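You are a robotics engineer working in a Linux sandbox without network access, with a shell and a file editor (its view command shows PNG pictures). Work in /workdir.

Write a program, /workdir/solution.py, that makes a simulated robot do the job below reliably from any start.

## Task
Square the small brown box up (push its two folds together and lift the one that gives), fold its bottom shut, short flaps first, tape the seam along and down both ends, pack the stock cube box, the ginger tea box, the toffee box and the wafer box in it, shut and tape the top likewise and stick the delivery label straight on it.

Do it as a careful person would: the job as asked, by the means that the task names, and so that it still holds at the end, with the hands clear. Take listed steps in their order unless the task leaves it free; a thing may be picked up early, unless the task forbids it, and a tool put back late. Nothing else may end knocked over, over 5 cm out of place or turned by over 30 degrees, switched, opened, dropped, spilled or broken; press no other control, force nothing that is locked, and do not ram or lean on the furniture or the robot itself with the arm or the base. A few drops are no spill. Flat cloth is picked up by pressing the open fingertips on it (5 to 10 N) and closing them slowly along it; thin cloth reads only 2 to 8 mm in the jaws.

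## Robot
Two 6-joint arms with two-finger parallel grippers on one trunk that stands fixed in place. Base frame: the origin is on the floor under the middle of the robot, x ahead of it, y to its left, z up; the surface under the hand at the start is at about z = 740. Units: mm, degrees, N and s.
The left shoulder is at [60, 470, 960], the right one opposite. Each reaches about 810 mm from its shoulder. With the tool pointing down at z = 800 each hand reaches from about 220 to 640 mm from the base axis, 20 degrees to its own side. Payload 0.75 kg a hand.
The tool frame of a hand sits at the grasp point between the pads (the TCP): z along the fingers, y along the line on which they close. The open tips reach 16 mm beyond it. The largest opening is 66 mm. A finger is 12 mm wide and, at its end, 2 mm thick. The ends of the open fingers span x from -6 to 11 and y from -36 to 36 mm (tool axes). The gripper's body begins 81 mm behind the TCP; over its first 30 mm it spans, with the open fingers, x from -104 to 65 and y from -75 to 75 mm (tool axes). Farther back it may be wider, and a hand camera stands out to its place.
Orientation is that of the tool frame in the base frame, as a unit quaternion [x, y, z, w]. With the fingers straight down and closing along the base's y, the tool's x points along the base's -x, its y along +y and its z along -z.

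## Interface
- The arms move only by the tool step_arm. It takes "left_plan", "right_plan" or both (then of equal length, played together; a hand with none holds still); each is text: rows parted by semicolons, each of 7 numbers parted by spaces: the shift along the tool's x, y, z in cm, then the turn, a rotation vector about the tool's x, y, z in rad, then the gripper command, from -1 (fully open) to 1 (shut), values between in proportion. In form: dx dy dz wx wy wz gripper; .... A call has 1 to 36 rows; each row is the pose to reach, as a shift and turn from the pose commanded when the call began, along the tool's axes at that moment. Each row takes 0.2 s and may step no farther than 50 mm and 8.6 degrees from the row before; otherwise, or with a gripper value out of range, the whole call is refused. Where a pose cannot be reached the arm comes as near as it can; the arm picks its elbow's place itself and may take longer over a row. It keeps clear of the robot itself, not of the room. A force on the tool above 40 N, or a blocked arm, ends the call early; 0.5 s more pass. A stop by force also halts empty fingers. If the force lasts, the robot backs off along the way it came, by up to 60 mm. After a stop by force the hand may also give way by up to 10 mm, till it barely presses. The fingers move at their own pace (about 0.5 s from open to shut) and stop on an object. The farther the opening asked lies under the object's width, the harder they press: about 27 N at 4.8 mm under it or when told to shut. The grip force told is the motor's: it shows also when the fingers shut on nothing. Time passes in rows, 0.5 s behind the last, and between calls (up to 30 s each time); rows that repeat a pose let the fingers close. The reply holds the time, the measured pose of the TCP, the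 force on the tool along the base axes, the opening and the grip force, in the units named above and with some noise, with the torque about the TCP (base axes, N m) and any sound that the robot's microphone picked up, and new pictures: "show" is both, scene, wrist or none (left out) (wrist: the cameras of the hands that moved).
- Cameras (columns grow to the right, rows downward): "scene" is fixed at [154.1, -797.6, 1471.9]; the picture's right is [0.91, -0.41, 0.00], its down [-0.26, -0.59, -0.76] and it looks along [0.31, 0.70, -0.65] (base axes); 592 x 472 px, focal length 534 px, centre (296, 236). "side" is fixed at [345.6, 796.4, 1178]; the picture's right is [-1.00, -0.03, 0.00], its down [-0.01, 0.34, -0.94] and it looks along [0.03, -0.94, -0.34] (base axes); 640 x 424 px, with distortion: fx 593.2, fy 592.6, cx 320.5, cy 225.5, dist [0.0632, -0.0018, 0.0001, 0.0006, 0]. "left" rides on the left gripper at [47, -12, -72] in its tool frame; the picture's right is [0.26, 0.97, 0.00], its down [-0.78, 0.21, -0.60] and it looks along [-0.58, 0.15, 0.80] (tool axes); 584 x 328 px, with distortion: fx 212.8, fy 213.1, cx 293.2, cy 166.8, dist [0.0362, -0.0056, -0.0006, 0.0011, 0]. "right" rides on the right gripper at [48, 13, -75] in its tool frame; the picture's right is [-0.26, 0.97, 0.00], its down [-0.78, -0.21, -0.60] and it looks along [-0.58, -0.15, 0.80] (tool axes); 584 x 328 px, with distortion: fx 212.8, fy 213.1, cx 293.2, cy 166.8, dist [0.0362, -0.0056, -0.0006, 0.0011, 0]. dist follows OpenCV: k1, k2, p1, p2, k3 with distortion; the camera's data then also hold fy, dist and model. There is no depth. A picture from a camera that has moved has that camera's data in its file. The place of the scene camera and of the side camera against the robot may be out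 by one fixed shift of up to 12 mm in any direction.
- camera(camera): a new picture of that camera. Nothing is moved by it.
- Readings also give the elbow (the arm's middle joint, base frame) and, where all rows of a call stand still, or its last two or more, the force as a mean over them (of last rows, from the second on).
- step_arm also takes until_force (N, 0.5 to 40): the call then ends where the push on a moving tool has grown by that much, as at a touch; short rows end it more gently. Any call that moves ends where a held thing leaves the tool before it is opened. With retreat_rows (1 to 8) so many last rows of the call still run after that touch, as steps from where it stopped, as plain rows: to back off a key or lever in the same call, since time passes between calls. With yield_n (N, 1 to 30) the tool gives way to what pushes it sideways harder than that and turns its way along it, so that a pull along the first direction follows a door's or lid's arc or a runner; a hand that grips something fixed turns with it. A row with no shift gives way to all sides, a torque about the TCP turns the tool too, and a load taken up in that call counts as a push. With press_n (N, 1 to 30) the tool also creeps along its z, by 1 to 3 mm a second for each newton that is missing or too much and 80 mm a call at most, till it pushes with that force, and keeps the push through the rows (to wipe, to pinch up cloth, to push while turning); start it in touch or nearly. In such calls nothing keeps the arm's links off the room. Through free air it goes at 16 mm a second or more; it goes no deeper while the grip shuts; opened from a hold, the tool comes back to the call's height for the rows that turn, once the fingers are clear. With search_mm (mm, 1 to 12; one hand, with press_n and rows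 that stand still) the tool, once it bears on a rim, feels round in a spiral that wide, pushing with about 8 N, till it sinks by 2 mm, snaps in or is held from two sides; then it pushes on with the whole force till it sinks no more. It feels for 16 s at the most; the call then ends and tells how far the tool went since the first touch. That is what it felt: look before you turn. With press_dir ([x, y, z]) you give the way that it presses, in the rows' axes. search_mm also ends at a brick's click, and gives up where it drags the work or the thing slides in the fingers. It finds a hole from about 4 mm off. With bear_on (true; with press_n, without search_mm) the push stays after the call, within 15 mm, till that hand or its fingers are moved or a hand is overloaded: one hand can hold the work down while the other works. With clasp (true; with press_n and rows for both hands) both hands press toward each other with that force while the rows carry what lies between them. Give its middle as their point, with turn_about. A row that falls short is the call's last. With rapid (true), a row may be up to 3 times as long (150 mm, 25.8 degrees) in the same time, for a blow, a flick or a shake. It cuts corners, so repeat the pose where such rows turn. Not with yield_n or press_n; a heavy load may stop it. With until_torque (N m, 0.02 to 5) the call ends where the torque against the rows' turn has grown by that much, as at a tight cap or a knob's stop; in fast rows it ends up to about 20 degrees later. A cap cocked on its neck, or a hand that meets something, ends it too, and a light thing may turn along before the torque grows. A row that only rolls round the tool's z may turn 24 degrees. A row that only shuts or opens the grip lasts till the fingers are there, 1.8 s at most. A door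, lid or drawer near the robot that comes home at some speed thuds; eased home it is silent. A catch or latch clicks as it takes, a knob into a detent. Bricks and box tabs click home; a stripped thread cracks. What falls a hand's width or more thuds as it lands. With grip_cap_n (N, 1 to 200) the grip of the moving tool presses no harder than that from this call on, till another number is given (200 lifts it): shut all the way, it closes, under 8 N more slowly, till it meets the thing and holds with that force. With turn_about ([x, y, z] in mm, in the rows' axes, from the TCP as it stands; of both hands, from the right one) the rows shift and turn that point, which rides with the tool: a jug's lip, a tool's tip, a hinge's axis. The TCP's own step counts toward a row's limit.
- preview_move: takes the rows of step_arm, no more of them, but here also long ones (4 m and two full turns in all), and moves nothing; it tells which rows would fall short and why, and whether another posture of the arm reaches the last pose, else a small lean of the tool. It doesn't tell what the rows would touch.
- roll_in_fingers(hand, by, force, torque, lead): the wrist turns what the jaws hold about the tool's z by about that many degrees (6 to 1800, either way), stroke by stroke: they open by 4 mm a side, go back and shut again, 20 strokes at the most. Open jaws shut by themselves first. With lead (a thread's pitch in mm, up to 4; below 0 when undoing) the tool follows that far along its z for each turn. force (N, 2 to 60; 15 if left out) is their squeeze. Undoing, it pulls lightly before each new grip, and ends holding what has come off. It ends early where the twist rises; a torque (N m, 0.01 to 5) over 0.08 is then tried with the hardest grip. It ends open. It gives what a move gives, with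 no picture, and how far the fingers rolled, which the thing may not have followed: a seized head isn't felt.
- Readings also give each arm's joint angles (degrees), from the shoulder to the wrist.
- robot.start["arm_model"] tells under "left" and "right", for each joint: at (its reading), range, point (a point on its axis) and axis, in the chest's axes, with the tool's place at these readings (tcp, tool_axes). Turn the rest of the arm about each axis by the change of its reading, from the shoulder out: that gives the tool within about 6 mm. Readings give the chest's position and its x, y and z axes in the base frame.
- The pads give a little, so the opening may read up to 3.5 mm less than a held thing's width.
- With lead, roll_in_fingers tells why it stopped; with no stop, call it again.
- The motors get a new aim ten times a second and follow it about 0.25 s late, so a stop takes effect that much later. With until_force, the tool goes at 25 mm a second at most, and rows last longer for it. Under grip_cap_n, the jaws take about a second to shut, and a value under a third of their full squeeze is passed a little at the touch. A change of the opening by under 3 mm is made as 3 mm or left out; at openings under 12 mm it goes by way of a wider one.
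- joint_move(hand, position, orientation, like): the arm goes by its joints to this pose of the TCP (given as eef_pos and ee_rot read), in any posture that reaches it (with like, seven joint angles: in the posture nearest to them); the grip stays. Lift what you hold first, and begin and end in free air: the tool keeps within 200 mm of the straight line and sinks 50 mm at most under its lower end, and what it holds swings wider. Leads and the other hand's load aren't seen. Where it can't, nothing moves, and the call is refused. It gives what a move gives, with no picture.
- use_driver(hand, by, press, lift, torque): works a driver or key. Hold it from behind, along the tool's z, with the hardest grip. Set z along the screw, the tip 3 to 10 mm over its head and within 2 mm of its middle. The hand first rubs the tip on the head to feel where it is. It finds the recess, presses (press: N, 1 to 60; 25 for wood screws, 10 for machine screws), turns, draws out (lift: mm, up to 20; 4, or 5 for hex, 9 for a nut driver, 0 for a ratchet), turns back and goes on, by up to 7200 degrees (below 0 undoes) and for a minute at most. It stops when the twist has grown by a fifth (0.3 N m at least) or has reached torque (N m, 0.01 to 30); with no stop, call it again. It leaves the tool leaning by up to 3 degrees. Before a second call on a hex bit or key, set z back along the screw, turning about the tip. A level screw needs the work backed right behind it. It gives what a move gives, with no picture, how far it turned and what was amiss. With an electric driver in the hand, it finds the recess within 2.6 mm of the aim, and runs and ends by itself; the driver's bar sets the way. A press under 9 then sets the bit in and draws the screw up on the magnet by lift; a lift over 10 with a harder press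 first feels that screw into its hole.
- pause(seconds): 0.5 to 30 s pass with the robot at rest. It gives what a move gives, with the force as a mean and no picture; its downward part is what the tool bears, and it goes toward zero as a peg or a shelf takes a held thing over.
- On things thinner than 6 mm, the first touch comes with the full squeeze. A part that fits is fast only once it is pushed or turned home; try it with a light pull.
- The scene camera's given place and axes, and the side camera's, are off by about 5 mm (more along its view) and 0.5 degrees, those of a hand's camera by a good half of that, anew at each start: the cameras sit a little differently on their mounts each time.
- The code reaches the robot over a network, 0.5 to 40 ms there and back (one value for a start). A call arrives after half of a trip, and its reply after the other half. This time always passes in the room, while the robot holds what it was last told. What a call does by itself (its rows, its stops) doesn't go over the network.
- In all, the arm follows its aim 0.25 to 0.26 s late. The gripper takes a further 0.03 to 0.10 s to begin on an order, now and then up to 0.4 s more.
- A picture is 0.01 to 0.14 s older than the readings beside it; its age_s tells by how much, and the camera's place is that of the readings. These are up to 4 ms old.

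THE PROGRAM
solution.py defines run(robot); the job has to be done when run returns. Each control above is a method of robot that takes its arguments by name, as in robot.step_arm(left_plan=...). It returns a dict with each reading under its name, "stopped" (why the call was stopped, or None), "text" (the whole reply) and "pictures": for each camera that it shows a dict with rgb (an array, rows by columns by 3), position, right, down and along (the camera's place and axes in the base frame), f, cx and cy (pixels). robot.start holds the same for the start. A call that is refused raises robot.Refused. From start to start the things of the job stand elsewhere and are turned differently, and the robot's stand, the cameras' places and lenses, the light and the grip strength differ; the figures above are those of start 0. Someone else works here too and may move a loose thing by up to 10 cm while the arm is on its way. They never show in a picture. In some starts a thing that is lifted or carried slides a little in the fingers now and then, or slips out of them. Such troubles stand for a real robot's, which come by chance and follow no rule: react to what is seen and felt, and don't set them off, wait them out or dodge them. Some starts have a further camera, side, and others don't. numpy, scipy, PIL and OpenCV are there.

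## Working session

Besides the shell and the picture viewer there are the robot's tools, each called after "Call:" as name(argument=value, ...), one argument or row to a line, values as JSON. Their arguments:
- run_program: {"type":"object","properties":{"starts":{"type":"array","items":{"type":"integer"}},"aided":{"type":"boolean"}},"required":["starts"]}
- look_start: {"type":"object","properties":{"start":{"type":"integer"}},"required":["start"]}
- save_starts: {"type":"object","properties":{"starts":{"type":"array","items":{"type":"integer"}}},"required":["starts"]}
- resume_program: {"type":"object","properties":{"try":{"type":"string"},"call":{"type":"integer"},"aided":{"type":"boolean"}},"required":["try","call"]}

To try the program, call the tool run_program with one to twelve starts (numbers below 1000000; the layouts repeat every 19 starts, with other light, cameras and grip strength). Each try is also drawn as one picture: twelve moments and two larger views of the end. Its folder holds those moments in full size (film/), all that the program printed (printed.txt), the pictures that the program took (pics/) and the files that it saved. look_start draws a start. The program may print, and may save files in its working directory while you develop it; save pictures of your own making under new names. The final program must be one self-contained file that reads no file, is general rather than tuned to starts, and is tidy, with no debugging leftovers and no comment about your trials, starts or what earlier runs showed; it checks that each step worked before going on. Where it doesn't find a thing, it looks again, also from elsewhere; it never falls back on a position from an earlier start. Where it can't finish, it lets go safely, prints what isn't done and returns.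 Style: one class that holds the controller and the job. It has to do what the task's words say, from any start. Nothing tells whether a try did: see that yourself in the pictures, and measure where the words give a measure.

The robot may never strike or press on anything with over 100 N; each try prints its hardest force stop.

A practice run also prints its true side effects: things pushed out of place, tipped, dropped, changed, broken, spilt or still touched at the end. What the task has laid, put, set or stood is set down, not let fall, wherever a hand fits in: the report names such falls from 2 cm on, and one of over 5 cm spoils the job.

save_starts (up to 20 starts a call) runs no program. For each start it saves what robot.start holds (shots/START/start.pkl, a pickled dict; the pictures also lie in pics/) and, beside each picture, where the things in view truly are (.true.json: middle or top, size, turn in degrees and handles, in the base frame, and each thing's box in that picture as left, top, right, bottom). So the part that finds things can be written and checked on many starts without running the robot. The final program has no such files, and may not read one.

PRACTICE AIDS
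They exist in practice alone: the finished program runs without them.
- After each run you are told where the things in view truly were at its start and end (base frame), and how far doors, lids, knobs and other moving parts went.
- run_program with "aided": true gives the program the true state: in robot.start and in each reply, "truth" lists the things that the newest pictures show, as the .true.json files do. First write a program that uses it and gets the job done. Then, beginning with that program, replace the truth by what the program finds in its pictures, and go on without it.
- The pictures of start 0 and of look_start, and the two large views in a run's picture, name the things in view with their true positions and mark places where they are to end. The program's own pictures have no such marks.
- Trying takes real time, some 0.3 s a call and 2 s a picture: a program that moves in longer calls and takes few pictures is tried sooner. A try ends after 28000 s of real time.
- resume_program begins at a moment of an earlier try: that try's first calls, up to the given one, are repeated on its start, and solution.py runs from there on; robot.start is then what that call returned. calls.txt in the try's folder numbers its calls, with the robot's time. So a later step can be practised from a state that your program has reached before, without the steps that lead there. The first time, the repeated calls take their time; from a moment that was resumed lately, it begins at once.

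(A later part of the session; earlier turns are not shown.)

```bash
cd /workdir && cat src/c_ctrl.py
```

```text
BEST, GOOD, WORST = 27, 8, -25
PACKING_GRIPS = [(pitch / 4 - 2, pitch, 0, side) for pitch in (8, 15) for side in (1, -1)]
SHIFTING_GRIPS = [(abs(pitch) / 8 + abs(roll) / 1.5, pitch, roll, side) for pitch in (0, 12, -12, 24, -24, 36)
                  for roll in (0, 9, -9, 17, -17, 23, -23, 28, -28) for side in (1, -1)]
LEVEL_GRIPS = [grip for grip in SHIFTING_GRIPS if abs(grip[2]) < 12]


def least(merits):
    """The least of some merits; once one is hopeless, the rest are not worked out."""
    found = BEST
    for merit in merits:
        found = min(found, merit)
        if found < WORST:
            break
    return found


def crossing(a, b):
    """The corners of a joint path from a to b. Where the wrist comes straight, no other joint moves."""
    if a[4] * b[4] >= 0:
        return [a, b]
    straight = a + (b - a) * a[4] / (a[4] - b[4])
    return [a, *[straight + np.sign(a[4]) * bend * np.eye(6)[4] for bend in (.16, .035, -.095, -.16)], b]


class Packer:
    """The two arms, what is known of the table, and the job."""

    def __init__(self, robot):
        self.robot = robot
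        self.reading = robot.start
        self.random = np.random.default_rng(0)
        # Calibration: joint offsets, shift of the arm's base, pose of the camera on the hand.
        self.offset = {h: np.zeros(6) for h in SIDE}
        self.base = {h: np.zeros(3) for h in SIDE}
        self.mount = dict(MOUNT)
        self.cast = {}
        # Control: wanted joint readings, their last direction, a correction, and the pose last commanded.
        self.wanted = {h: self.joints(h) for h in SIDE}
        self.way = {h: np.zeros(6) for h in SIDE}
        self.trim = {h: np.zeros(6) for h in SIDE}
        self.load = {h: np.zeros(4) for h in SIDE}
        self.command = {h: forward(h, q - lag(h, q, 0, self.load[h])) for h, q in self.wanted.items()}
        self.opening = {h: OPEN for h in SIDE}
        self.adrift = set()
        # The room: each thing's numbers and blocks, balls round what each hand holds, and the hands that are at work.
        self.known = {}
        self.stance = 'flat'
        self.table = None
        self.solids = {'stand': [block(pose(), [-200, -800, 700], [STAND, 800, 836])],
                       'shoulders': [block(pose(p), [-90, -90, -150], [ahead, 90, top])
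                                     for p in SHOULDER.values() for ahead, top in ((80, 50), (108, -70))]}
        self.held = {h: np.zeros((0, 4)) for h in SIDE}
        self.holding = {}
        self.busy = set()
        self.heard = ''
        # The job: where the box is shut and filled and the gun belongs, how gun and label are held, what is packed or has fallen.
        self.bench = self.filling = self.gun_home = self.grip = self.pinch = None
        self.seat = np.zeros(5)
        self.packed, self.dropped = {}, {}
        self.setbacks = 0

    # -------------------------------------------------------------- where the arms are

    def joints(self, hand):
        return np.radians(np.delete(self.reading[hand + '_joint angles'], 2))

    def tool(self, hand, q):
        return shifted(forward(hand, q + self.offset[hand]), self.base[hand])

    def at(self, hand):
        return self.tool(hand, self.joints(hand))

    def aim(self, hand):
        return self.tool(hand, self.wanted[hand])

    def pressing(self, hand, direction):
        """How far a hand is held back from its aim: about 2 mm for each newton."""
        return (self.aim(hand) - self.at(hand))[:3, 3] @ direction

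    def postures(self, hand, T):
        found = [q - self.offset[hand] for q in inverse(hand, shifted(T, -self.base[hand]))]
        return [q for q in found if (q > JOINT_LOW).all() and (q < JOINT_HIGH).all()]

    def balls(self, hand, path, opening=None, held=None):
        """Centres (postures x balls x 3) and radii of the balls round an arm, its hand and its load."""
        if opening is None:
            opening = self.reading[hand + '_width'] if hand in self.holding else self.opening[hand]
        points, _, R = chain(hand, np.atleast_2d(path) + self.offset[hand])
        points = points + self.base[hand]
        local = np.vstack([hand_balls(hand, opening), self.held[hand] if held is None else held])
        share = np.linspace(.15, 1, 6)[:, None]
        fore = points[:, 4:5] + share * (points[:, 2:3] - points[:, 4:5])
        centres = points[:, 5:6] + local[:, :3] @ R.transpose(0, 2, 1)
        return np.concatenate([centres, fore], 1), np.r_[local[:, 3], [36] * 6]

    def obstacles(self, ignore=()):
        return [solid for name in self.solids if name not in ignore for solid in self.solids[name]]

    def arm_gap(self, hand, path):
        """For each posture, the distance to the other arm."""
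        (centres, radii), (theirs, sizes) = self.balls(hand, path), self.balls(OTHER[hand], self.wanted[OTHER[hand]])
        square = (centres ** 2).sum(-1)[..., None] + (theirs[0] ** 2).sum(-1) - 2 * centres @ theirs[0].T
        return ((np.sqrt(np.maximum(square, 0)) - sizes).min(-1) - radii).min(1)

    def clearance(self, hand, path, ignore=(), opening=None, held=None):
        """For each posture, the least distance to the table, the things on it and the other arm."""
        centres, radii = self.balls(hand, path, opening, held)
        room = np.full(centres.shape[:2], 999.0) if 'table' in ignore else centres[..., 2] - TABLE
        for solid in self.obstacles(ignore):
            room = np.minimum(room, block_distance(centres, solid))
        room = (room - radii).min(1)
        return room if 'arm' in ignore else np.minimum(room, self.arm_gap(hand, path) - 15)

    # -------------------------------------------------------------- planning

    def follow(self, hand, q, poses, counts):
        """The joint path from q along straight lines through poses, or None if the arm cannot follow."""
        path, start = [q], self.tool(hand, q)
        for T, count in zip(poses, counts):
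            done, step = 0.0, 1 / count
            while done < 1 - 1e-9:
                found = self.postures(hand, between(start, T, min(1, done + step)))
                found = [f for f in found if np.abs(f - path[-1]).max() < .25]
                if found:
                    path.append(found[0])
                    done, step = done + step, min(2 * step, 1 / count)
                elif step * count > .2:
                    step /= 2
                else:
                    return None
            start = T

    @staticmethod
    def counts(start, poses, mm, deg):
        steps = [apart(A, B) for A, B in zip([start] + poses, poses)]
        return [max(1, math.ceil(max(far / mm, turn / deg))) for far, turn in steps]

    def ways(self, hand, poses):
        """The joint paths, one for each posture of the wrist that can do it, through these poses."""
        counts = self.counts(poses[0], poses[1:], 30, 7)
        paths = [self.follow(hand, q, poses[1:], counts) for q in self.postures(hand, poses[0])]
        return [p for p in paths if p is not None]

    @staticmethod
    def ease(path):
        """Degrees to spare along a path: to the joint ends, a stretched elbow and a straight wrist."""
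        return math.degrees(min((path - JOINT_LOW).min(), (JOINT_HIGH - path).min(), path[:, 2].min() - .4,
                                np.abs(path[:, 4]).min() + .05))

    def rate(self, hand, poses, ignore=(), opening=None, held=None, load=None):
        """The merit (BEST at most) of the best joint path through poses, and that path."""
        best = (-999, None)
        for path in self.ways(hand, poses):
            spare = STRENGTH - burden(hand, path, self.load[hand] if load is None else load)[:, 1].max()
            ease, room = min(self.ease(path), 10 * spare), self.clearance(hand, path, (*ignore, 'arm'), opening, held).min()
            merit = min(ease, 15) + min(room, 12) + 4 * min(ease - 4, 0) + 4 * min(room - 1, 0)
            merit -= .3 * np.abs(path[0] - self.wanted[hand]).sum()
            best = max(best, (merit, path), key=lambda r: r[0])
        return best

    @staticmethod
    def best(options, merit):
        """Of options (cost, ...), the one whose merit less its cost is greatest, without its cost; and its merit."""
        score, found = -9999, (None, -999)
        for cost, *option in sorted(options, key=lambda o: o[0]):
            if score >= BEST - 2 - cost:
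                break
            value = merit(*option)
            if value - cost > score:
                score, found = value - cost, (option, value)
        return found

    def choose(self, hand, script, options, ignore=(), opening=None):
        """The poses that a script gives for the best of its options, and their merit."""
        option, merit = self.best(options, lambda *o: self.rate(hand, script(*o), ignore, opening)[0])
        return script(*option), merit

    def route(self, hand, start, goal):
        """Corners of a joint path between two postures that keeps clear of everything and spares load and shoulder."""
        ends, scale = np.array([start, goal]), np.array([500, 500, 400, 200, 250, 120])
        at_ends, margin = self.clearance(hand, ends), 22

        def length(a, b):
            return np.linalg.norm((a - b) * scale, axis=-1)

        def lever(path):
            return np.abs(np.cross(self.load[hand][:3], chain(hand, path)[2][:, 2])[:, 1]).max()

        def strain(path):
            return burden(hand, path, self.load[hand])[:, 1].max()

        def free(a, b):
            path = np.vstack([np.linspace(c, d, int(length(c, d) / 12) + 2) for c, d in itertools.pairwise(crossing(a, b))])
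            if lever(path) > max(lever(ends) + 1, 16) or strain(path) > max(strain(ends) + .05, STRENGTH - 1):
                return False
            needed = np.minimum((at_ends - 2 + margin / 150 * length(path[:, None], ends)).min(1), margin)
            return (self.clearance(hand, path) >= needed).all()

        if free(start, goal):
            return [start, goal]
        trees = [[[start]], [[goal]]]
        for attempt in range(1600):
            mine, theirs, margin = trees[attempt % 2], trees[1 - attempt % 2], min(22, 28 - attempt / 70)
            branch = mine[self.random.integers(len(mine))]
            new = branch[-1] + self.random.uniform(0, .4) * (theirs[0][0] - branch[-1])
            new = new + (self.random.normal(size=6) - [0, 1, .5, 0, 0, 0]) * self.random.uniform(20, 110) / scale
            new = np.clip(new, np.maximum(JOINT_LOW, [-1, -.9, .5, -9, -9, -9]), np.minimum(JOINT_HIGH, [1.8, 9, 2.7, 9, 9, 9]))
            if abs(new[4]) < .2 or not free(branch[-1], new):
                continue
            mine.append(branch + [new])
            nearest = min(theirs, key=lambda b: length(b[-1], new) * self.random.uniform(.6, 1))
            if free(new, nearest[-1]):
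                corners = (mine[-1] + nearest[::-1])[::1 - 2 * (attempt % 2)]
                short = [0]
                while short[-1] < len(corners) - 1:
                    short.append(next(k for k in range(len(corners) - 1, short[-1], -1)
                                      if k == short[-1] + 1 or free(corners[short[-1]], corners[k])))
                return [corners[k] for k in short]
        raise RuntimeError('the %s arm has no free way' % hand)

    # -------------------------------------------------------------- moving

    def call(self, control, **arguments):
        reply = getattr(self.robot, control)(**arguments)
        if 'clock' in reply:
            self.reading = reply
        self.heard += ''.join(line for line in reply['text'].split('\n') if line.startswith('heard'))
        return reply

    def play(self, paths, **options):
        """Plays joint paths of equal length, aiming past sag and friction, and tells whether the arms kept to them.

        After a mere jolt it goes on.
        """
        first = stops = 0
        while first < len(next(iter(paths.values()))):
            plans = {hand + '_plan': self.rows(hand, path[first:first + 36]) for hand, path in paths.items()}
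            reply = self.call('step_arm', **plans, **options)
            astray = 'out of reach' in reply['text'] or any(np.abs(self.joints(h) - self.wanted[h]).max() > 1.2 for h in paths)
            if not reply['stopped'] and not astray:
                first += 36
                continue
            jolt = re.search(r'row (\d+).*(held thing left|passed its limit)', reply['text'])
            first, stops = first + (int(jolt[1]) - 1 if jolt else 0), stops + 1
            harmless = jolt and stops < 3 and all(not self.lost(hand) and apart(self.at(hand), self.tool(hand, path[first]))[0] < 30
                                                  for hand, path in paths.items())
            for hand in paths:
                q = self.wanted[hand] = self.joints(hand)
                self.command[hand] = forward(hand, q - .5 * lag(hand, q, 0, self.load[hand]))
                self.way[hand], self.trim[hand] = np.zeros(6), np.zeros(6)
            for hand in SIDE:
                self.anchor(hand)
            if not reply['stopped']:
                return False
            if not harmless:
                raise RuntimeError('a move was %s' % reply['stopped'])
        return True

    def anchor(self, hand):
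        """Rows build on the last command, which a stop leaves in doubt: this sets it outright, where the robot allows it."""
        aim = self.wanted[hand] + self.trim[hand] - lag(hand, self.wanted[hand], self.way[hand], self.load[hand])
        T = forward(hand, aim)
        try:
            self.call('joint_move', hand=hand, position=T[:3, 3].tolist(), like=np.insert(np.degrees(aim), 2, 0).tolist(),
                      orientation=Rotation.from_matrix(T[:3, :3]).as_quat().tolist())
            self.command[hand] = T
            self.adrift.discard(hand)
        except self.robot.Refused:
            self.adrift.add(hand)

    def rows(self, hand, path):
        origin, rows = inv(self.command[hand]), []
        for q in path:
            self.way[hand] = np.clip(self.way[hand] + np.degrees(q - self.wanted[hand]) / .1, -1, 1)
            self.wanted[hand] = q
            self.trim[hand] = self.trim[hand] * (self.trim[hand] * self.way[hand] > 0)
            aim = forward(hand, q + self.trim[hand] - lag(hand, q, self.way[hand], self.load[hand]))
            far, turn = apart(self.command[hand], aim)
            self.command[hand] = between(self.command[hand], aim, 1 / max(far / 49, turn / 8.4, 1))
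            step = origin @ self.command[hand]
            row = [*step[:3, 3] / 10, *rotvec(step[:3, :3]), 1 if hand in self.holding else 1 - 2 * self.opening[hand] / OPEN]
            rows.append(' '.join('%.6f' % v for v in row))
        return ';'.join(rows)

    def move(self, targets, mm=24, deg=5, **options):
        """Moves hands along straight lines, each to a pose or through a list of poses, mm and deg a row."""
        targets = {h: [T] if isinstance(T, np.ndarray) else list(T) for h, T in targets.items()}
        counts = np.max([self.counts(self.aim(h), T, mm, deg) for h, T in targets.items()], 0)
        paths = {h: [self.wanted[h]] for h in targets}
        for leg, count in enumerate(counts):
            for count in (count, 2 * count, 4 * count):
                legs = {h: self.follow(h, paths[h][-1], [T[leg]], [count]) for h, T in targets.items()}
                if any(p is None for p in legs.values()):
                    raise RuntimeError('a move is out of reach')
                if len({len(p) for p in legs.values()}) == 1:
                    break
            for hand, path in legs.items():
                paths[hand] += list(path[1:]) + [path[-1]] * (max(map(len, legs.values())) - len(path))
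        if not self.play({h: p[1:] for h, p in paths.items()}, **options):
            raise RuntimeError('an arm could not follow')

    def travel(self, hand, goal, tries=3):
        """Takes an arm round whatever is in its way to a posture, more slowly if it carries something.

        With a load that would tip, the wrist changes sides where the forearm is level.
        """
        self.trim[hand], ends, path = np.zeros(6), [self.wanted[hand], goal], []
        if self.load[hand][:3].any() and ends[0][4] * goal[4] < 0:
            ends[1:1] = [np.r_[.3, -.35, 2.15, np.sign(q[3:5]) * [1.57, .2], .5 - 1.57 * np.sign(q[3])] for q in ends]
        stops = [q for a, b in zip(ends[::2], ends[1::2]) for q in self.route(hand, a, b)]
        for a, b in [leg for pair in itertools.pairwise(stops) for leg in itertools.pairwise(crossing(*pair))]:
            poses = [forward(hand, q) for q in np.linspace(a, b, 13)]
            far, turn = 12 * np.max([apart(*pair) for pair in itertools.pairwise(poses)], 0)
            count = math.ceil(max(far / 36, turn / 6.8, np.abs(a - b).max() / .2, .5) / (.65 if hand in self.holding else 1))
            shares = (.3, *range(1, count), count - .3) if np.delete(a - b, 4).any() else ()
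            path += [a + (b - a) * k / count for k in (*shares, count)]
        if not self.play({hand: path + [goal]}):
            if tries == 1:
                raise RuntimeError('the %s arm could not follow' % hand)
            self.travel(hand, goal, tries - 1)
        elif hand in self.adrift:
            self.anchor(hand)

    def go_to_any(self, hand, postures, plain=0):
        """Travels to the nearest of some postures; plain is how much it counts that the forearm is not rolled."""
        self.travel(hand, min(postures, key=lambda q: np.abs(q - self.wanted[hand]).sum() + plain * abs(q[3])))

    def park(self, hand):
        rest = pose([300, 450 * SIDE[hand], 1090], rot(EY, -25) @ DOWN)
        self.go_to_any(hand, [q for roll in range(0, 360, 45) for q in self.postures(hand, rest @ pose(R=rot(UP, roll)))])

    def reach(self, hand, poses, ignore=()):
        """Travels to the first of some poses, in the posture from which the rest are best followed."""
        merit, path = self.rate(hand, poses, ignore)
        if merit < WORST:
            raise RuntimeError('the %s hand cannot get at its work' % hand)
        if OTHER[hand] not in self.busy and self.arm_gap(hand, path).min() < 50:
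            self.park(OTHER[hand])
        self.travel(hand, path[0])

    def settle(self, *hands):
        """Makes up for what friction still holds the joints back."""
        for hand in hands:
            error = self.wanted[hand] - self.joints(hand)
            self.trim[hand] = self.trim[hand] + np.where(error * self.way[hand] > 0, error, 0)
        self.play({h: [self.wanted[h]] for h in hands})

    def bear(self, hand, force):
        """Lowers a hand until it bears down with this force, and gives how far. Near its shoulder the arm is stiffer."""
        step = max(1.2, (np.linalg.norm((self.aim(hand)[:3, 3] - SHOULDER[hand])[:2]) / 300) ** 2)
        for count in range(1, 16):
            self.move({hand: shifted(self.aim(hand), -step * UP)})
            if self.reading[hand + '_contact_force'][2] > force:
                return count * step
        raise RuntimeError('the %s hand finds nothing to bear on' % hand)

    def jaws(self, hand, opening, rows=2, **options):
        self.opening[hand] = opening
        self.play({hand: [self.wanted[hand]] * rows}, **options)
        return self.reading[hand + '_width']
```

```bash
cd /workdir && sed -n 1,380p src/g_job.py
```

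```text
    # -------------------------------------------------------------- making the box

    def box(self):
        return box_pose(self.stance, self.known[self.stance])

    def crease(self, flap):
        return hinge(flap, 0, self.known[self.stance][3])

    def squaring(self, x, ignore=()):
        """Both hands' ways for squaring a flat carton that lies at x, and their merit."""
        ignore = (*ignore, 'box', 'table')
        stops = [(heel / 3 + abs(slant - 30) / 2, heel, slant, side) for heel in (0, 10) for slant in (30, 24, 36, 16) for side in (1, -1)]
        stop, left = self.choose('left', partial(squaring_stop, x), stops, ignore, 0)
        lifts = [(abs(y) / 10, (5.5, 4, 7)[self.setbacks % 3], y, side) for y in (0, -35, 35) for side in (1, -1)]
        lift, right = self.choose('right', partial(squaring_lift, x), lifts, ignore, OPEN)
        return {'left': stop, 'right': lift}, min(left, right)

    def standing(self, x, ignore=()):
        options = [(abs(along) / 5 + abs(abs(slant) - 20) / 8, along, slant, side)
                   for along in (0, -25, 25) for slant in (-30, -15, 0, 15, 22, 30, 37) for side in (1, -1)]
        return self.choose('right', partial(standing_up, x, box_pose('inverted', self.bench - CREEP)), options, (*ignore, 'box'), 50)

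    def turning(self, x, filling, ignore=()):
        def script(hand, turn, rolls):
            return turning_over(hand, box_pose('inverted', x), box_pose('upright', filling), turn, rolls[hand])
        options = [(abs(left - 100) / 8 + right / 3, turn, dict(left=left, right=right))
                   for turn in (1, -1) for left in (100, 75, 125, 150) for right in (0, 12)]
        return self.choose_both(script, options, (0, OPEN), ignore)

    def sliding(self, stance, x, place, ignore=()):
        def script(hand, along, pitches):
            return clasping(hand, stance, x, place, along, pitches[hand])
        options = [(abs(along) / 10 + (left + right - 18) / 4, along, dict(left=left, right=right))
                   for along in (0, -30, -60) for left in (9, 28) for right in (9, 28, 42)]
        return self.choose_both(script, options, (OPEN, OPEN), ignore)

    def closing(self, B, crease, ignore=()):
        options = [((turn - 38) / 1.5, side, turn) for side in (1, -1) for turn in (38, 46, 54)]
        return self.choose('left', partial(holding_long, B, crease), options, ('box', *ignore), OPEN)

    def folding_right(self, stance, x, flap, skew=0, ignore=()):
        script = partial(folding, box_pose(stance, x), hinge(flap, 0, skew), flap in (NEAR, FAR))
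        slants = (0, -8, -16, -24, -32) if flap == RIGHT else (0, 8, -8)
        return self.choose('right', script, [(abs(a) / 2, side, a) for side in (1, -1) for a in slants], ('box', *ignore), 0)

    def folding_left(self, stance, x, skew=0, ignore=()):
        options = [(0, -10, 0), (5, -12, 7), (10, -20, 14), (15, -30, 20), (20, -45, 26)]
        return self.choose('left', partial(folding_level, box_pose(stance, x), hinge(LEFT, 0, skew)), options, ('box', *ignore), OPEN)

    def course(self, stance, x, grip, ignore=()):
        """The tool's way when it tapes a box that stands at x, and its merit."""
        way = [taping(box_pose(stance, x), *step) @ grip for steps in taping_steps(stance, grip).values() for step in steps]
        return way, self.rate('right', way, ('box', 'tape gun', *ignore), 22, *gun_load(grip))[0]

    def sealing(self, stance, x, ignore=()):
        """The merits of the ways that tape a box at x, and that hold and fold its long flaps."""
        yield self.course(stance, x, gun_grip(11), ignore)[1]
        yield self.closing(box_pose(stance, x), hinge(LEFT), ignore)[1] - 3
        yield self.folding_right(stance, x, RIGHT, 0, ignore)[1]
        yield self.folding_left(stance, x, 0, ignore)[1]

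    def choose_places(self):
        """Chooses where the box is shut and where it is filled."""
        def for_filling(x):
            yield min(2 * gap(footprint(x), fixed), (x[0] - self.table[0]) / 2 - 25)
            yield self.turning(x, x, GOODS)[1] + 14

        def for_shutting(x):
            yield 2 * min(gap(footprint(x), fixed), gap(footprint(x - CREEP), fixed))
            yield (x[0] - self.table[0]) / 2 - 27
            yield from (merit + 11 for stance in ('upright', 'inverted') for merit in self.sealing(stance, x, GOODS))
            yield self.sliding('upright', self.filling, x, GOODS)[1] + 12
            yield self.sliding('inverted', x, self.filling, GOODS)[1] + 12
        fixed = self.obstacles(('box', 'stand', 'shoulders', *GOODS))
        shifts = [(np.linalg.norm(shift) / 8, FILLING + shift) for shift in itertools.product((0, -15, 15, 30), range(0, 91, 15), (0, 6, -6))]
        (self.filling,), _ = self.best(shifts, lambda x: least(for_filling(x)))
        shifts = [(np.linalg.norm(np.multiply(shift, [1, .7, 2])) / 10, BENCH + shift)
                  for shift in itertools.product((0, 10, -10, 20, 30), (0, -20, -40, -60, 20), (0, -3, -6, 3))]
        (self.bench,), _ = self.best(shifts, lambda x: least(for_shutting(x)))

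    def choose_drag(self):
        """Where to press on the flat carton and how to draw it so that it can be squared and stood up."""
        def merits(along, pull):
            x = dragged(flat, along, pull)
            yield 3 * (apply(lying(x), [[-140, -127, 0], [180, -127, 0]])[:, 0].min() - STAND - 8 * pull.any())
            if pull.any():
                yield 3 * (gap(flat_solids(x)[0], fixed) - min(room, 20)) + 30
                yield 3 * (x[0] - min(flat[0], self.table[0] + 105)) + 30
            yield self.standing(squared(x), GOODS)[1] + 6
            yield self.squaring(x, GOODS)[1] + (2 if pull.any() else 8)
        fixed, flat = self.obstacles(('box', 'stand', 'shoulders', *GOODS)), self.known['flat']
        room = gap(flat_solids(flat)[0], fixed)
        drags = [(4 + far / 20, along, rot(UP, toward) @ EX * far)
                 for along in (-130, 0, 130) for far in (40, 70, 100) for toward in range(0, 360, 45)]
        return self.best([(0, 0, 0 * EX)] + drags, lambda *o: least(merits(*o)))[0]

    def make_room(self, place):
        """Moves the goods that are hard to grip, or that box or left hand would hit if the carton is squared at this place."""
        def free(name, x, margin):
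            solid, = goods_solids(name, x)
            return gap(solid, areas) > margin and all((block_distance(c, solid) - r).min() > margin for c, r in lanes)
        areas = [footprint(self.bench - CREEP, 10), footprint(self.filling, 45)]
        areas += flat_solids(place) if np.abs(place - self.known['flat']).max() > 1 else []
        ways = [ways['left'] for ways, _ in (self.squaring(place), self.sliding('upright', self.filling, self.bench, GOODS),
                                             *[self.turning(x, self.filling, GOODS) for x in (self.bench, self.filling)])]
        paths = [self.rate('left', way, ('box', 'table', *GOODS), 0)[1] for way in ways]
        lanes = [self.balls('left', path, 0) for path in paths if path is not None]
        for name in sorted(GOODS, key=lambda name: -self.known[name][1]):
            self.draw_goods(name, partial(free, name, margin=18))
            if not free(name, self.known[name], 9):
                if not any(self.shift_goods(name, [x for x in self.free_spots(name) if free(name, x, m)]) for m in (22, 12)):
                    raise RuntimeError('there is no free spot for the %s' % name)

    def lay_out(self):
        """Clears the work place, and draws the flat carton to where both hands get at it."""
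        self.choose_places()
        for _ in range(4):
            flat = self.see('right', 'flat')
            along, pull = self.choose_drag()
            self.make_room(dragged(flat, along, pull))
            if not pull.any():
                return
            self.drag('box', apply(lying(flat), [along, 0, 14]), pull, (0, 60, -60), 11)

    def square(self):
        self.lay_out()
        ways, _ = self.squaring(self.see('right', 'flat'))
        (stop, lift), inward = ways.values(), -lying(self.known['flat'])[:3, 0]
        self.together(ways, (0, OPEN), ('box', 'table'))
        if not self.unmoved('right', 'flat'):
            raise RuntimeError('the box has been moved')
        self.both(ways, 1, 1, 8)
        for harder in range(0, 21, 3):
            self.move({'right': shifted(lift[2], harder * inward)}, mm=3)
            if np.dot(self.reading['right_contact_force'], inward + UP / 3) < -13:
                break
        self.move({'right': [shifted(T, harder * share * inward) for T, share in zip(lift[3:7], (1, 1, .7, .3))]}, mm=4)
        self.move({'right': lift[7:9]}, mm=8)
        self.move({'left': stop[2:5], 'right': lift[8:11]}, mm=6)
        self.move({'right': lift[11]}, mm=5)
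        if self.pressing('right', -UP) < 2:
            raise RuntimeError('the fold has not risen')
        self.move({'left': stop[5:]}, mm=15)
        self.move({'right': lift[12:]}, mm=8)
        self.note('tube', squared(self.known['flat']))
        tube, views = self.see('right', 'tube'), [self.picture('right')]
        flat = self.search(views, flat_model, [self.known['flat']], [20, 20, 10])
        if abs(tube[3]) > 30 or self.cover(views, flat_model(flat)) > self.cover(views, THINGS['tube']['model'](tube)):
            self.note('flat', flat)
            raise RuntimeError('the box has sprung back')

    def stand_up(self):
        """Stands the tube on its top flaps, so that its bottom is up."""
        way, _ = self.standing(self.known['tube'])
        self.opening['right'] = OPEN
        self.park('left')
        self.reach('right', way, ('box',))
        self.move({'right': way[1]}, mm=12)
        if not 1 < self.jaws('right', 0) < 12:
            self.jaws('right', OPEN)
            raise RuntimeError('the fingers missed the flap')
        self.move({'right': way[2:6]}, mm=12, deg=4)
        self.jaws('right', 50)
        self.move({'right': way[6]})
        self.note('inverted', np.r_[self.bench - CREEP, .7 * self.known['tube'][3], np.zeros(4)])
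        self.see('right', 'inverted')

    def turn_over(self):
        if self.turning(self.see('right', 'inverted'), self.filling)[1] < 3:
            self.slide(self.filling)
        ways, _ = self.turning(self.known['inverted'], self.filling)
        self.together(ways, (0, OPEN))
        self.both(ways, 1, 1, 12)
        self.settle(*SIDE)
        for first, last, mm in ((2, 2, 4), (3, 16, 12), (17, 17, 5), (18, 19, 8)):
            self.both(ways, first, last, mm)
        self.note('inverted', np.r_[self.filling, self.known['inverted'][3:]])
        if self.taped(0, looks=1):
            raise RuntimeError('the box has not turned over')
        self.note('upright', np.r_[self.filling, np.zeros(5)])

    def clasp(self, place):
        ways, merit = self.sliding(self.stance, self.known[self.stance], place)
        if merit > WORST:
            self.together(ways, (OPEN, OPEN))
            self.both(ways, 1, 1, 12)
            self.settle(*SIDE)
            self.both(ways, 2, 2, 4)
            self.both(ways, 3, 6, 7)
            self.note(self.stance, np.r_[place, self.known[self.stance][3:]])
        return merit > WORST

    def push(self, aside, turn):
        x = self.known[self.stance]
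        place = np.r_[apply(lying(x), aside * EY)[:2], x[2] + turn, x[3:]]
        way, merit = self.choose('right', partial(clasping, 'right', self.stance, x, place, 0), [(0, 9), (5, 28), (8, 42)], ('box',), OPEN)
        if merit > WORST:
            self.opening['right'] = OPEN
            self.reach('right', way, ('box',))
            self.move({'right': way[1:]}, mm=7)
            self.note(self.stance, place)
        return merit > WORST

    def tow(self, far):
        x, options = self.known[self.stance], [(abs(slant) / 4, slant, side) for slant in (0, 15, -15) for side in (1, -1)]
        way, merit = self.choose('right', partial(towing, self.box(), hinge(RIGHT, x[4 + RIGHT], x[3]), far), options, ('box',), 50)
        if merit > WORST:
            self.opening['right'] = 50
            self.reach('right', way, ('box',))
            self.move({'right': way[1]}, mm=12)
            self.jaws('right', 0)
            self.move({'right': way[2]}, mm=6)
            self.jaws('right', 50)
            self.move({'right': way[3]})
            self.note(self.stance, np.r_[apply(lying(x), far * EX)[:2], x[2:]])
        return merit > WORST

    def slide(self, place, within=18):
        """Brings the standing box to a place between both hands, which have to turn farther than it does.

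        They hardly take it along its seam: that way it is towed, as long as a long flap stands.
        If it stands too far right for the left hand, the right one pushes it over.
        """
        slack = 0
        for _ in range(5):
            x = self.known[self.stance]
            ahead, aside = (place - x[:3])[:2] @ lying(x)[:2, :2] * [x[4 + RIGHT] < 20, 1]
            across = max(abs(aside), 2.5 * abs(x[2] - place[2]))
            if max(abs(ahead), across) < within:
                return
            aim = place + [0, 0, slack * np.clip((place[2] - x[2]) / 3, -1, 1)]
            if abs(ahead) > across and self.tow(ahead):
                self.see('right', self.stance)
            elif self.clasp(aim):
                slack = min(abs(aim[2] - self.see('right', self.stance)[2]), 14)
            elif aside > within and self.push(aside, np.clip(place[2] - x[2], -aside / 5, aside / 5)):
                self.see('right', self.stance)
            else:
                return

    def bend_long_flaps(self, script, rest):
        ways, _ = self.choose_both(lambda hand, along: script(hand, self.box(), along), [(0, 0), (8, -25), (16, -50)], (OPEN, OPEN))
        self.together(ways, (OPEN, OPEN))
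        self.both(ways, 1, 99, 7)
        self.note_flaps({LEFT: rest, RIGHT: rest})
        self.see('right', 'upright')

    # -------------------------------------------------------------- packing

    def next_goods(self):
        """The first of the goods still to be packed that lies, or can be laid, where the right hand can take it."""
        for name in GOODS:
            if name not in self.packed.values():
                if self.handy(name, self.known[name]) > GOOD or \
                        self.shift_goods(name, [x for x in self.free_spots(name) if self.handy(name, x) > GOOD]):
                    return name
        raise RuntimeError('the right hand cannot get at the goods')

    def pack(self, count):
        """Packs one more of the goods, unless there are so many in the box."""
        def way_in(column, row, tilt, turn):
            end = packing(self.box(), half, column, row, tilt) @ pose(R=rot(UP, turn)) @ grip
            return [shifted(end, self.box()[:3, :3] @ [-x * column, -y * row, z]) for x, y, z in ((10, 25, 200), (2, 2, 35), (0, 0, 2))]
        if len(self.packed) >= count:
            return
        if self.see('right', 'upright')[[4 + LEFT, 4 + RIGHT]].mean() > -10:
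            self.bend_long_flaps(spreading, -25)
        name = self.next_goods()
        grip = self.lift_goods('right', name, PACKING_GRIPS)
        half = goods_solids(name, self.known[name])[0][1]
        options = [(abs(tilt - 15) / 2 - row + 40 * (column * (GOODS[name][1][2] - 35) < 0), column, row, tilt, turn)
                   for column, row in itertools.product((1, -1), repeat=2) if (column, row) not in self.packed
                   for tilt in (12, 15, 18, 21) for turn in (0, 180)]
        opening = min(2 * half[1] + 9, OPEN)
        (column, row, *rest), _ = self.best(options, lambda *o: self.rate('right', way_in(*o), ('table',), opening)[0])
        self.put('right', way_in(column, row, *rest), opening, 'upright')
        self.note(name, [*self.at('right')[:2, 3], *self.known[name][2:]])
        if not len(self.in_box(name)):
            self.dropped[name] = 'right'
            raise RuntimeError('the %s is not in the box' % name)
        self.packed[column, row] = name
        del self.solids[name]

    def in_box(self, name):
        """The points in the box at which the right hand's camera sees one of the goods. In the shade, blue is as dull as the table."""
        grid = np.mgrid[-95:96:10, -55:56:10, -12:-11].reshape(3, -1).T
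        found = grid[self.shows(self.picture('right'), apply(self.box(), grid), GOODS[name][0].replace('blue', 'blue table'))]
        return found if len(found) > 6 else found[:0]

    def find_fallen_goods(self):
        for name in set(self.dropped) & set(GOODS):
            inside = []
            if self.stance == 'upright':
                self.go_to_any('right', self.viewpoints('right', self.box()[:3, 3], (250, 330), (0, 12), ('box', name), below=0))
                inside = self.in_box(name)
            if len(inside):
                free = [place for place in itertools.product((1, -1), repeat=2) if place not in self.packed]
                self.packed[max(free, key=inside.mean(0)[:2].dot)] = name
                del self.solids[name]
            else:
                self.see(self.dropped[name], name)
            del self.dropped[name]

    # -------------------------------------------------------------- shutting and taping

    def fold(self, flap):
        way, _ = self.folding_right(self.stance, self.known[self.stance], flap, self.known[self.stance][3])
        self.opening['right'] = 0
        self.reach('right', way, ('box',))
        self.move({'right': way[1]}, mm=15)
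        self.move({'right': way[2:]}, mm=7)
        return way

    def note_flaps(self, angles):
        self.note(self.stance, with_flaps(self.known[self.stance], angles))

    def fold_short_flaps(self):
        """Folds each short flap past level. If it pushes the box away instead, it is folded again after the other."""
        lowest = self.known[self.stance][[4 + LEFT, 4 + RIGHT]].min()
        if lowest < -12:
            self.bend_long_flaps(partial(raising, start=lowest), 5)
        for flap in (NEAR, FAR, NEAR, FAR):
            if self.known[self.stance][4 + flap] < 52:
                self.slide(self.bench - CREEP * (self.known[self.stance][3] > 7), 24)
                before, way = self.box(), self.fold(flap)
                self.move({'right': [way[-3], shifted(way[-3], 100 * UP)]})
                self.note_flaps({flap: 68})
                self.see('right', self.stance, otherwise={flap: 10})
                if apart(before, self.box())[0] > 26:
                    self.note_flaps({flap: 20})
        if self.known[self.stance][[4 + NEAR, 4 + FAR]].min() < 45:
            raise RuntimeError('the short flaps do not stay folded')

    def line_up(self, within):
        """Slides the box to where it is shut, the more exactly the worse the arms get at it where it stands."""
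        merit = least(self.sealing(self.stance, self.known[self.stance]))
        self.slide(self.bench, within if merit > 3 else 15 if merit > -10 else 9)

    def fold_in(self):
        """Folds the short upper flaps, and the left one over them so that it keeps them down."""
        self.fold_short_flaps()
        self.line_up(22)
        x = self.known[self.stance]
        fold, hold = self.folding_left(self.stance, x, x[3])[0], holding_short(self.box())
        self.together({'left': fold, 'right': hold}, (OPEN, OPEN))
        self.move({'right': hold[1]})
        self.move({'right': hold[2:]}, mm=6, deg=3)
        self.move({'right': shifted(hold[3], -np.clip(2 + 1.5 * self.pressing('right', -UP), 2, 11) * UP)}, mm=3)
        self.move({'left': fold[1]}, mm=15)
        self.move({'left': fold[2:6]}, mm=7)
        self.move({'right': [shifted(hold[3], 30 * UP), back(shifted(hold[3], 30 * UP), 100)]})
        self.move({'left': fold[6]}, mm=7)
        jammed = self.pressing('left', -UP) > 24
        self.move({'left': fold[11 if jammed else 7:]}, mm=7 if jammed else 10)
        self.move({'left': shifted(fold[-1], [-30, 190, 30])})
        if jammed:
            self.note_flaps({NEAR: 50, FAR: 50} if self.setbacks % 2 else {})
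            raise RuntimeError('the long flap has jammed on a short one')
        self.note_flaps({NEAR: 85, FAR: 85, LEFT: 43})
        self.see('right', self.stance)

    def shut(self):
        """Folds the upper flaps, and leaves the left hand holding them down."""
        if self.known[self.stance][[4 + NEAR, 4 + FAR]].mean() < 76 or self.known[self.stance][4 + LEFT] < 20:
            self.fold_in()
        self.line_up(40)
        self.fold(RIGHT)
        self.note_flaps({RIGHT: 90})
        self.busy = {'right'}
        hold, _ = self.closing(self.box(), self.crease(LEFT))
        self.opening['left'] = OPEN
        self.reach('left', hold, ('box',))
        self.move({'left': hold[1:]}, mm=7)
        self.move({'right': shifted(self.aim('right'), self.box()[:3, :3] @ [0, -60, 100])})
        self.busy = {'left'}
        self.note_flaps(dict.fromkeys(range(4), 90))
        level = 33 < self.pressing('left', -UP) < 48
        if not level or all(self.see('right', self.stance, otherwise={RIGHT: angle})[4 + RIGHT] < 70 for angle in (45, 90)):
            raise RuntimeError('the long flaps are not down')
```

```bash
cd /workdir && cat dev/dev.py tools/st.py && cat tools/drops.py | head -60
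```

```text
import pickle, copy, os, sys, time, json, glob, traceback
np.set_printoptions(precision=1, suppress=True, linewidth=200)
BOX = 'small brown box'; GUN = 'red tape gun'
def fmt(v): return '[' + ' '.join('%.0f' % a for a in np.ravel(v)) + ']'
class Dev(Packer):
    """logging, truth and resume; every step stores the state so that resume=(try, k) goes on from step k"""
    def __init__(self, robot, resume=None, last=99, once=False):
        self.n = 0; self.truth = {}; self.k = 0
        Packer.__init__(self, robot) if not resume else None
        if resume:
            self.adrift = set(); self.seat = np.zeros(5); self.setbacks = 0
            self.__dict__.update(pickle.load(open('/workdir/runs/%s/m%s.pkl' % resume, 'rb'))); self.robot = robot
            if isinstance(self.dropped, set): self.dropped = dict.fromkeys(self.dropped, 'right')
        else:
            for t in robot.start.get('truth') or []: self.truth[t['name']] = dict(t, n=0)
        self.troubled = resume and str(resume[1]).startswith('T')
        self.first, self.last, self.once = self.k, last, once
    def log(self, *a):
        open('log.txt', 'a').write(' '.join(' '.join(map(str, a)).split()) + '\n')
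    def steps(self):
        return Packer.steps(self)[self.first:self.last + 1]
    def attempt(self, what, step):
        names = [w for w, _ in Packer.steps(self)]
        if what in names:
            self.k = names.index(what)
            if not os.path.exists('m%d.pkl' % self.k): self.mark(self.k)
        def logged():
            try: step()
            except Exception as e:
                self.log('TROUBLE', self.n, what, repr(e)[:200], ['%s:%d' % (f.name, f.lineno) for f in traceback.extract_tb(sys.exc_info()[2])][1:]); raise
        ok = Packer.attempt(self, what, logged)
        if not ok:
            self.snap('scene'); self.mark('T%d' % self.n)
            if self.once: raise StopIteration
        return ok
    def work(self):
        if self.troubled: self.attempt('let go', self.let_go)
        try: Packer.work(self); self.k += 1; self.mark(self.k)
        except StopIteration: pass
    def where(self):
        f, out = sys._getframe(2), []
        while f and f.f_code.co_name != 'logged':
            if f.f_code.co_name not in ('play', 'call', 'both', '<listcomp>', '_run_module_as_main', '_run_code', '<module>') and f.f_lineno < Dev.__init__.__code__.co_firstlineno: out.append((f.f_code.co_name, f.f_lineno))
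            f = f.f_back
        return '/'.join(n for n, _ in out[::-1]) + (':%d' % out[min(1, len(out) - 1)][1] if out else '')
    def call(self, control, **a):
        self.n += 1
        r = Packer.call(self, control, **a); moved = []
        for t in r.get('truth') or []:
            old = self.truth.get(t['name'], {}); ref = old.get('ref')
            if 'yaw' in t and (t['name'] == BOX or not t['name'].startswith(BOX)):
                now = np.r_[t['centre'], t['yaw'], t['tilt']]
                if ref is not None and np.abs(now - ref).max() > 1.5: moved.append(t['name']); ref = now
                if ref is None: ref = now
            self.truth[t['name']] = dict(t, n=self.n, ref=ref)
        if control == 'step_arm': self.tell(self.where(), [h[0] for h in SIDE if h + '_plan' in a], moved)
        elif control != 'camera': self.tell(self.where(), a.get('hand', 'r')[0], moved)
        else:
            if moved: self.tell('camera', '', moved)
            self.shot = r['pictures'][a['camera']]
            pickle.dump(dict(p=self.shot, cam=a['camera'], q={h: self.joints(h) for h in SIDE}, truth=r.get('truth'), offset=self.offset, base=self.base, mount=self.mount, cast=self.cast, known=self.known, stance=self.stance, where=self.where(), width={h: self.reading[h + '_width'] for h in SIDE}), open('%03d.pk' % self.n, 'wb'))
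        for line in r['text'].split('\n'):
            k = line.split(':')[0]
            if not (k.startswith(('left_', 'right_', 'chest', 'clock', 'taken', 'stops so far')) or 'allow a turn' in k): self.log('  >', self.n, line[:250])
        return r
    def rows(self, hand, path):
        pickle.dump((self.n + 1, hand, np.array(path), self.joints(hand)), open('paths.pkl', 'ab'))
        return Packer.rows(self, hand, path)
    def mark(self, name):
        d = {k: v for k, v in self.__dict__.items() if k not in ('robot', 'shot')}
        d['reading'] = {k: v for k, v in self.reading.items() if k != 'pictures'}
        pickle.dump(d, open('m%s.pkl' % name, 'wb')); self.log('MARK', name, 'call', self.n, 't=%.0f' % self.reading['clock'])
    def snap(self, cam):
        self.call('camera', camera=cam)
    def refine(self, *a, **k):
        r = Packer.refine(self, *a, **k)
        self.log('  fit', self.n, self.where(), np.round(r[0][:8], 1), 'hits', fmt(r[1]), 'of', fmt(r[2]), 'doubt %.1f' % r[3][:3].max())
        return r
    def see(self, hand, name, *a, **k):
        x = Packer.see(self, hand, name, *a, **k); t = self.true_x(name)
        self.log('  SAW', name, fmt(x), '' if t is None else 'error ' + fmt(np.r_[x[:2] - t[:2], wrap(x[2] - t[2], 180)]))
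        return x
    def taped(self, end, *a, **k):
        r = Packer.taped(self, end, *a, **k); self.log('  TAPED', end, r); return r
    def true_x(self, name):
        try:
            if name == 'flat': F = true_flat({n: t for n, t in self.truth.items() if t['n'] >= self.n - 1}); return np.r_[apply(F, [185, 0, 0])[:2], heading(F[:, 0])]
            if name in STANCES:
                T = self.true_box(2); return np.r_[T[:2, 3], self.truth[BOX]['yaw'] + (90 if name == 'tube' else 0)]
            t = self.truth[{'tape gun': GUN, 'feeder': 'delivery label', 'label': 'delivery label'}.get(name, name)]
            return np.r_[t['centre'][:2], t['yaw'] + (90 if name in ('feeder', 'label') else 0)]
        except Exception: return None
    def tell(self, tag, hands='lr', things=()):
        r = self.reading; s = '%d %s t=%.0f' % (self.n, tag, r['clock'])
        for h in SIDE:
            if h[0] in hands: s += ' | %s %s e%s F%s w%.1f' % (h[0].upper(), fmt(self.at(h)[:3, 3]), fmt(self.at(h)[:3, 3] - self.aim(h)[:3, 3]), fmt(r[h + '_contact_force']), r[h + '_width']) + (' g%.0f' % r[h + '_grasp_force'] if 'jaws' in tag else '')
        ang = {''.join(w[0] for w in n.split()[3:]): t['now'] for n, t in sorted(self.truth.items()) if 'now' in t and t['n'] == self.n}
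        old = self.__dict__.setdefault('ang', {}); ang = {k: v for k, v in ang.items() if abs(v - old.get(k, 0)) > 1.5}; old.update(ang)
        s += ' | ' + ' '.join('%s %.0f' % a for a in ang.items() if a[0] not in ('bw', 'rw') or 'lw' not in ang)
        for n in things:
            t = self.truth[n]; s += ' | %s %s y%d t%d' % (n[:5], fmt(t['centre']), t['yaw'], t['tilt'])
            if n == GUN and 'roll' in tag: s = s[:s.rindex('|') + 2] + gunpose(self)
        if 'roll' in tag: s += ' box %s' % (fmt(apply(inv(self.box()), self.true_box()[:3, 3])))
        self.log(s)
    def true_box(self, fresh=1):
        """origin in the middle, X left->right, Y to the top flaps, Z front->back"""
        M = {'front': (0, 0, -76.75), 'back': (0, 0, 76.75), 'left': (-111.75, 0, 0), 'right': (111.75, 0, 0)}; A = []; P = []
        last = max(t['n'] for n, t in self.truth.items() if n.startswith(BOX))
        for n, t in self.truth.items():
            w = n.split()[3:]
            if not n.startswith(BOX) or t['n'] < last - fresh + 1 or w == ['inside']: continue
            if not w: A.append(M['front']); P.append(t['centre'])
            elif w[1] == 'wall': A.append(M[w[0]]); P.append(t['centre'])
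            else: A.append(np.add(M[w[0]], [0, (51 if w[0] in ('front', 'back') else 47) * (1 if w[1] == 'top' else -1), 0])); P.append(t['pivot'])
        A, P = np.array(A, float), np.array(P, float)
        R = Rotation.align_vectors(P - P.mean(0), A - A.mean(0))[0].as_matrix()
        return pose(P.mean(0) - R @ A.mean(0), R)
def gunpose(b):
    t = b.truth[GUN]; c = np.array(t['centre'], float); h = np.array(t['handles'], float).ravel()[:3] - c; Bi = inv(b.box())
    h = Bi[:3, :3] @ h; phi = math.degrees(math.atan2(h[2], -h[0])) + 11; zz = cos(t['tilt']); r = apply(Bi, c) + Rotation.align_vectors([unit(h), [0, -1, zz]], [unit([-88, -18, 0]), UP], weights=[10, 1])[0].apply(ROLLER)
    return 'phi %.0f t%.0f roller %s fk %s' % (phi, t['tilt'], fmt(r), fmt(apply(Bi @ b.at('right') @ inv(b.grip), ROLLER)))
def true_flat(T):
    loc = {'': (110, 0), ' left wall': (75, 0), ' back wall': (260, 0), ' right wall': (295, 0), ' left top flap': (75, 85), ' left bottom flap': (75, -85), ' right top flap': (295, 85), ' right bottom flap': (295, -85), ' front top flap': (110, 88.7), ' front bottom flap': (110, -88.7), ' back top flap': (260, 88.7), ' back bottom flap': (260, -88.7)}
    A = np.array([v for k, v in loc.items() if BOX + k in T]); B = np.array([T[BOX + k]['centre'][:2] for k in loc if BOX + k in T]); assert len(A) > 1
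    a = A - A.mean(0); b = B - B.mean(0); R = rot(UP, math.degrees(math.atan2((a[:, 0] * b[:, 1] - a[:, 1] * b[:, 0]).sum(), (a * b).sum())))
    return pose(np.r_[B.mean(0) - R[:2, :2] @ A.mean(0), 740], R)
# exec this; state('078_start25','T491') gives a Dry in that state; why(b,hand,poses,ignore,...) tells what limits the merit
exec(open('/workdir/tools/dry4.py').read().split("def one(")[0])
def state(run,k):
    b=Dry(int(run.split('start')[1])%19); b.__dict__.update(pickle.load(open('/workdir/runs/%s/m%s.pkl'%(run,k),'rb'))); return b
def why(b,hand,poses,ignore=(),opening=None,held=None,load=None):
    out=[]
    for p in b.ways(hand,poses):
        sp=STRENGTH-burden(hand,p,b.load[hand] if load is None else load)[:,1].max()
        lo,hi=np.degrees(p-JOINT_LOW).min(0),np.degrees(JOINT_HIGH-p).min(0)
        names=[n for n in list(b.solids)+['table'] if n not in ignore]
        cl={n:b.clearance(hand,p,[m for m in list(b.solids)+['table','arm'] if m!=n],opening,held) for n in names};n=min(cl,key=lambda n:cl[n].min())
        out.append('q4%+d lo q%d %.0f hi q%d %.0f elbow %.0f wrist %.0f spare %.1f room %s %.1f at %d/%d'%(np.sign(p[0,4]),lo.argmin(),lo.min(),hi.argmin(),hi.min(),np.degrees(p[:,2].min()-.4),np.degrees(np.abs(p[:,4]).min()+.05),sp,n,cl[n].min(),cl[n].argmin(),len(p)))
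    return '%.0f: '%b.rate(hand,poses,ignore,opening,held,load)[0]+' || '.join(out)
import re,glob,sys
for d in sorted(glob.glob('/workdir/runs/%s*/log.txt'%sys.argv[1])):
    o=[];t0=0;prev=''
    for l in open(d):
        m=re.match(r'(\d+) (\S+) t=(\d+)',l)
        if m:
            t=int(m[3]);prev=l
            if re.search(r'take/jaws',m[2]) and float((re.search(r' g(\d+)',l) or [0,9])[1])>2: o.append('G' if 'gun' in m[2] else 'g');t0=t
            elif re.search(r'(stand_up|tow|peel)/jaws',m[2]) and float((re.search(r' g(\d+)',l) or [0,9])[1])>2: o.append(m[2].split('/')[-2][0]);t0=t
        if 'held thing left' in l and l.startswith('>'): o.append('[%s +%ds z%s w%s]'%(l.split()[1],t-t0,re.search(r'\[\S+ \S+ (\d+)\]',prev)[1],re.search(r' w(\d+)',prev)[1]))
    if o:print(d.split('/')[-2].replace('start',''),''.join(o),end='; ')
```

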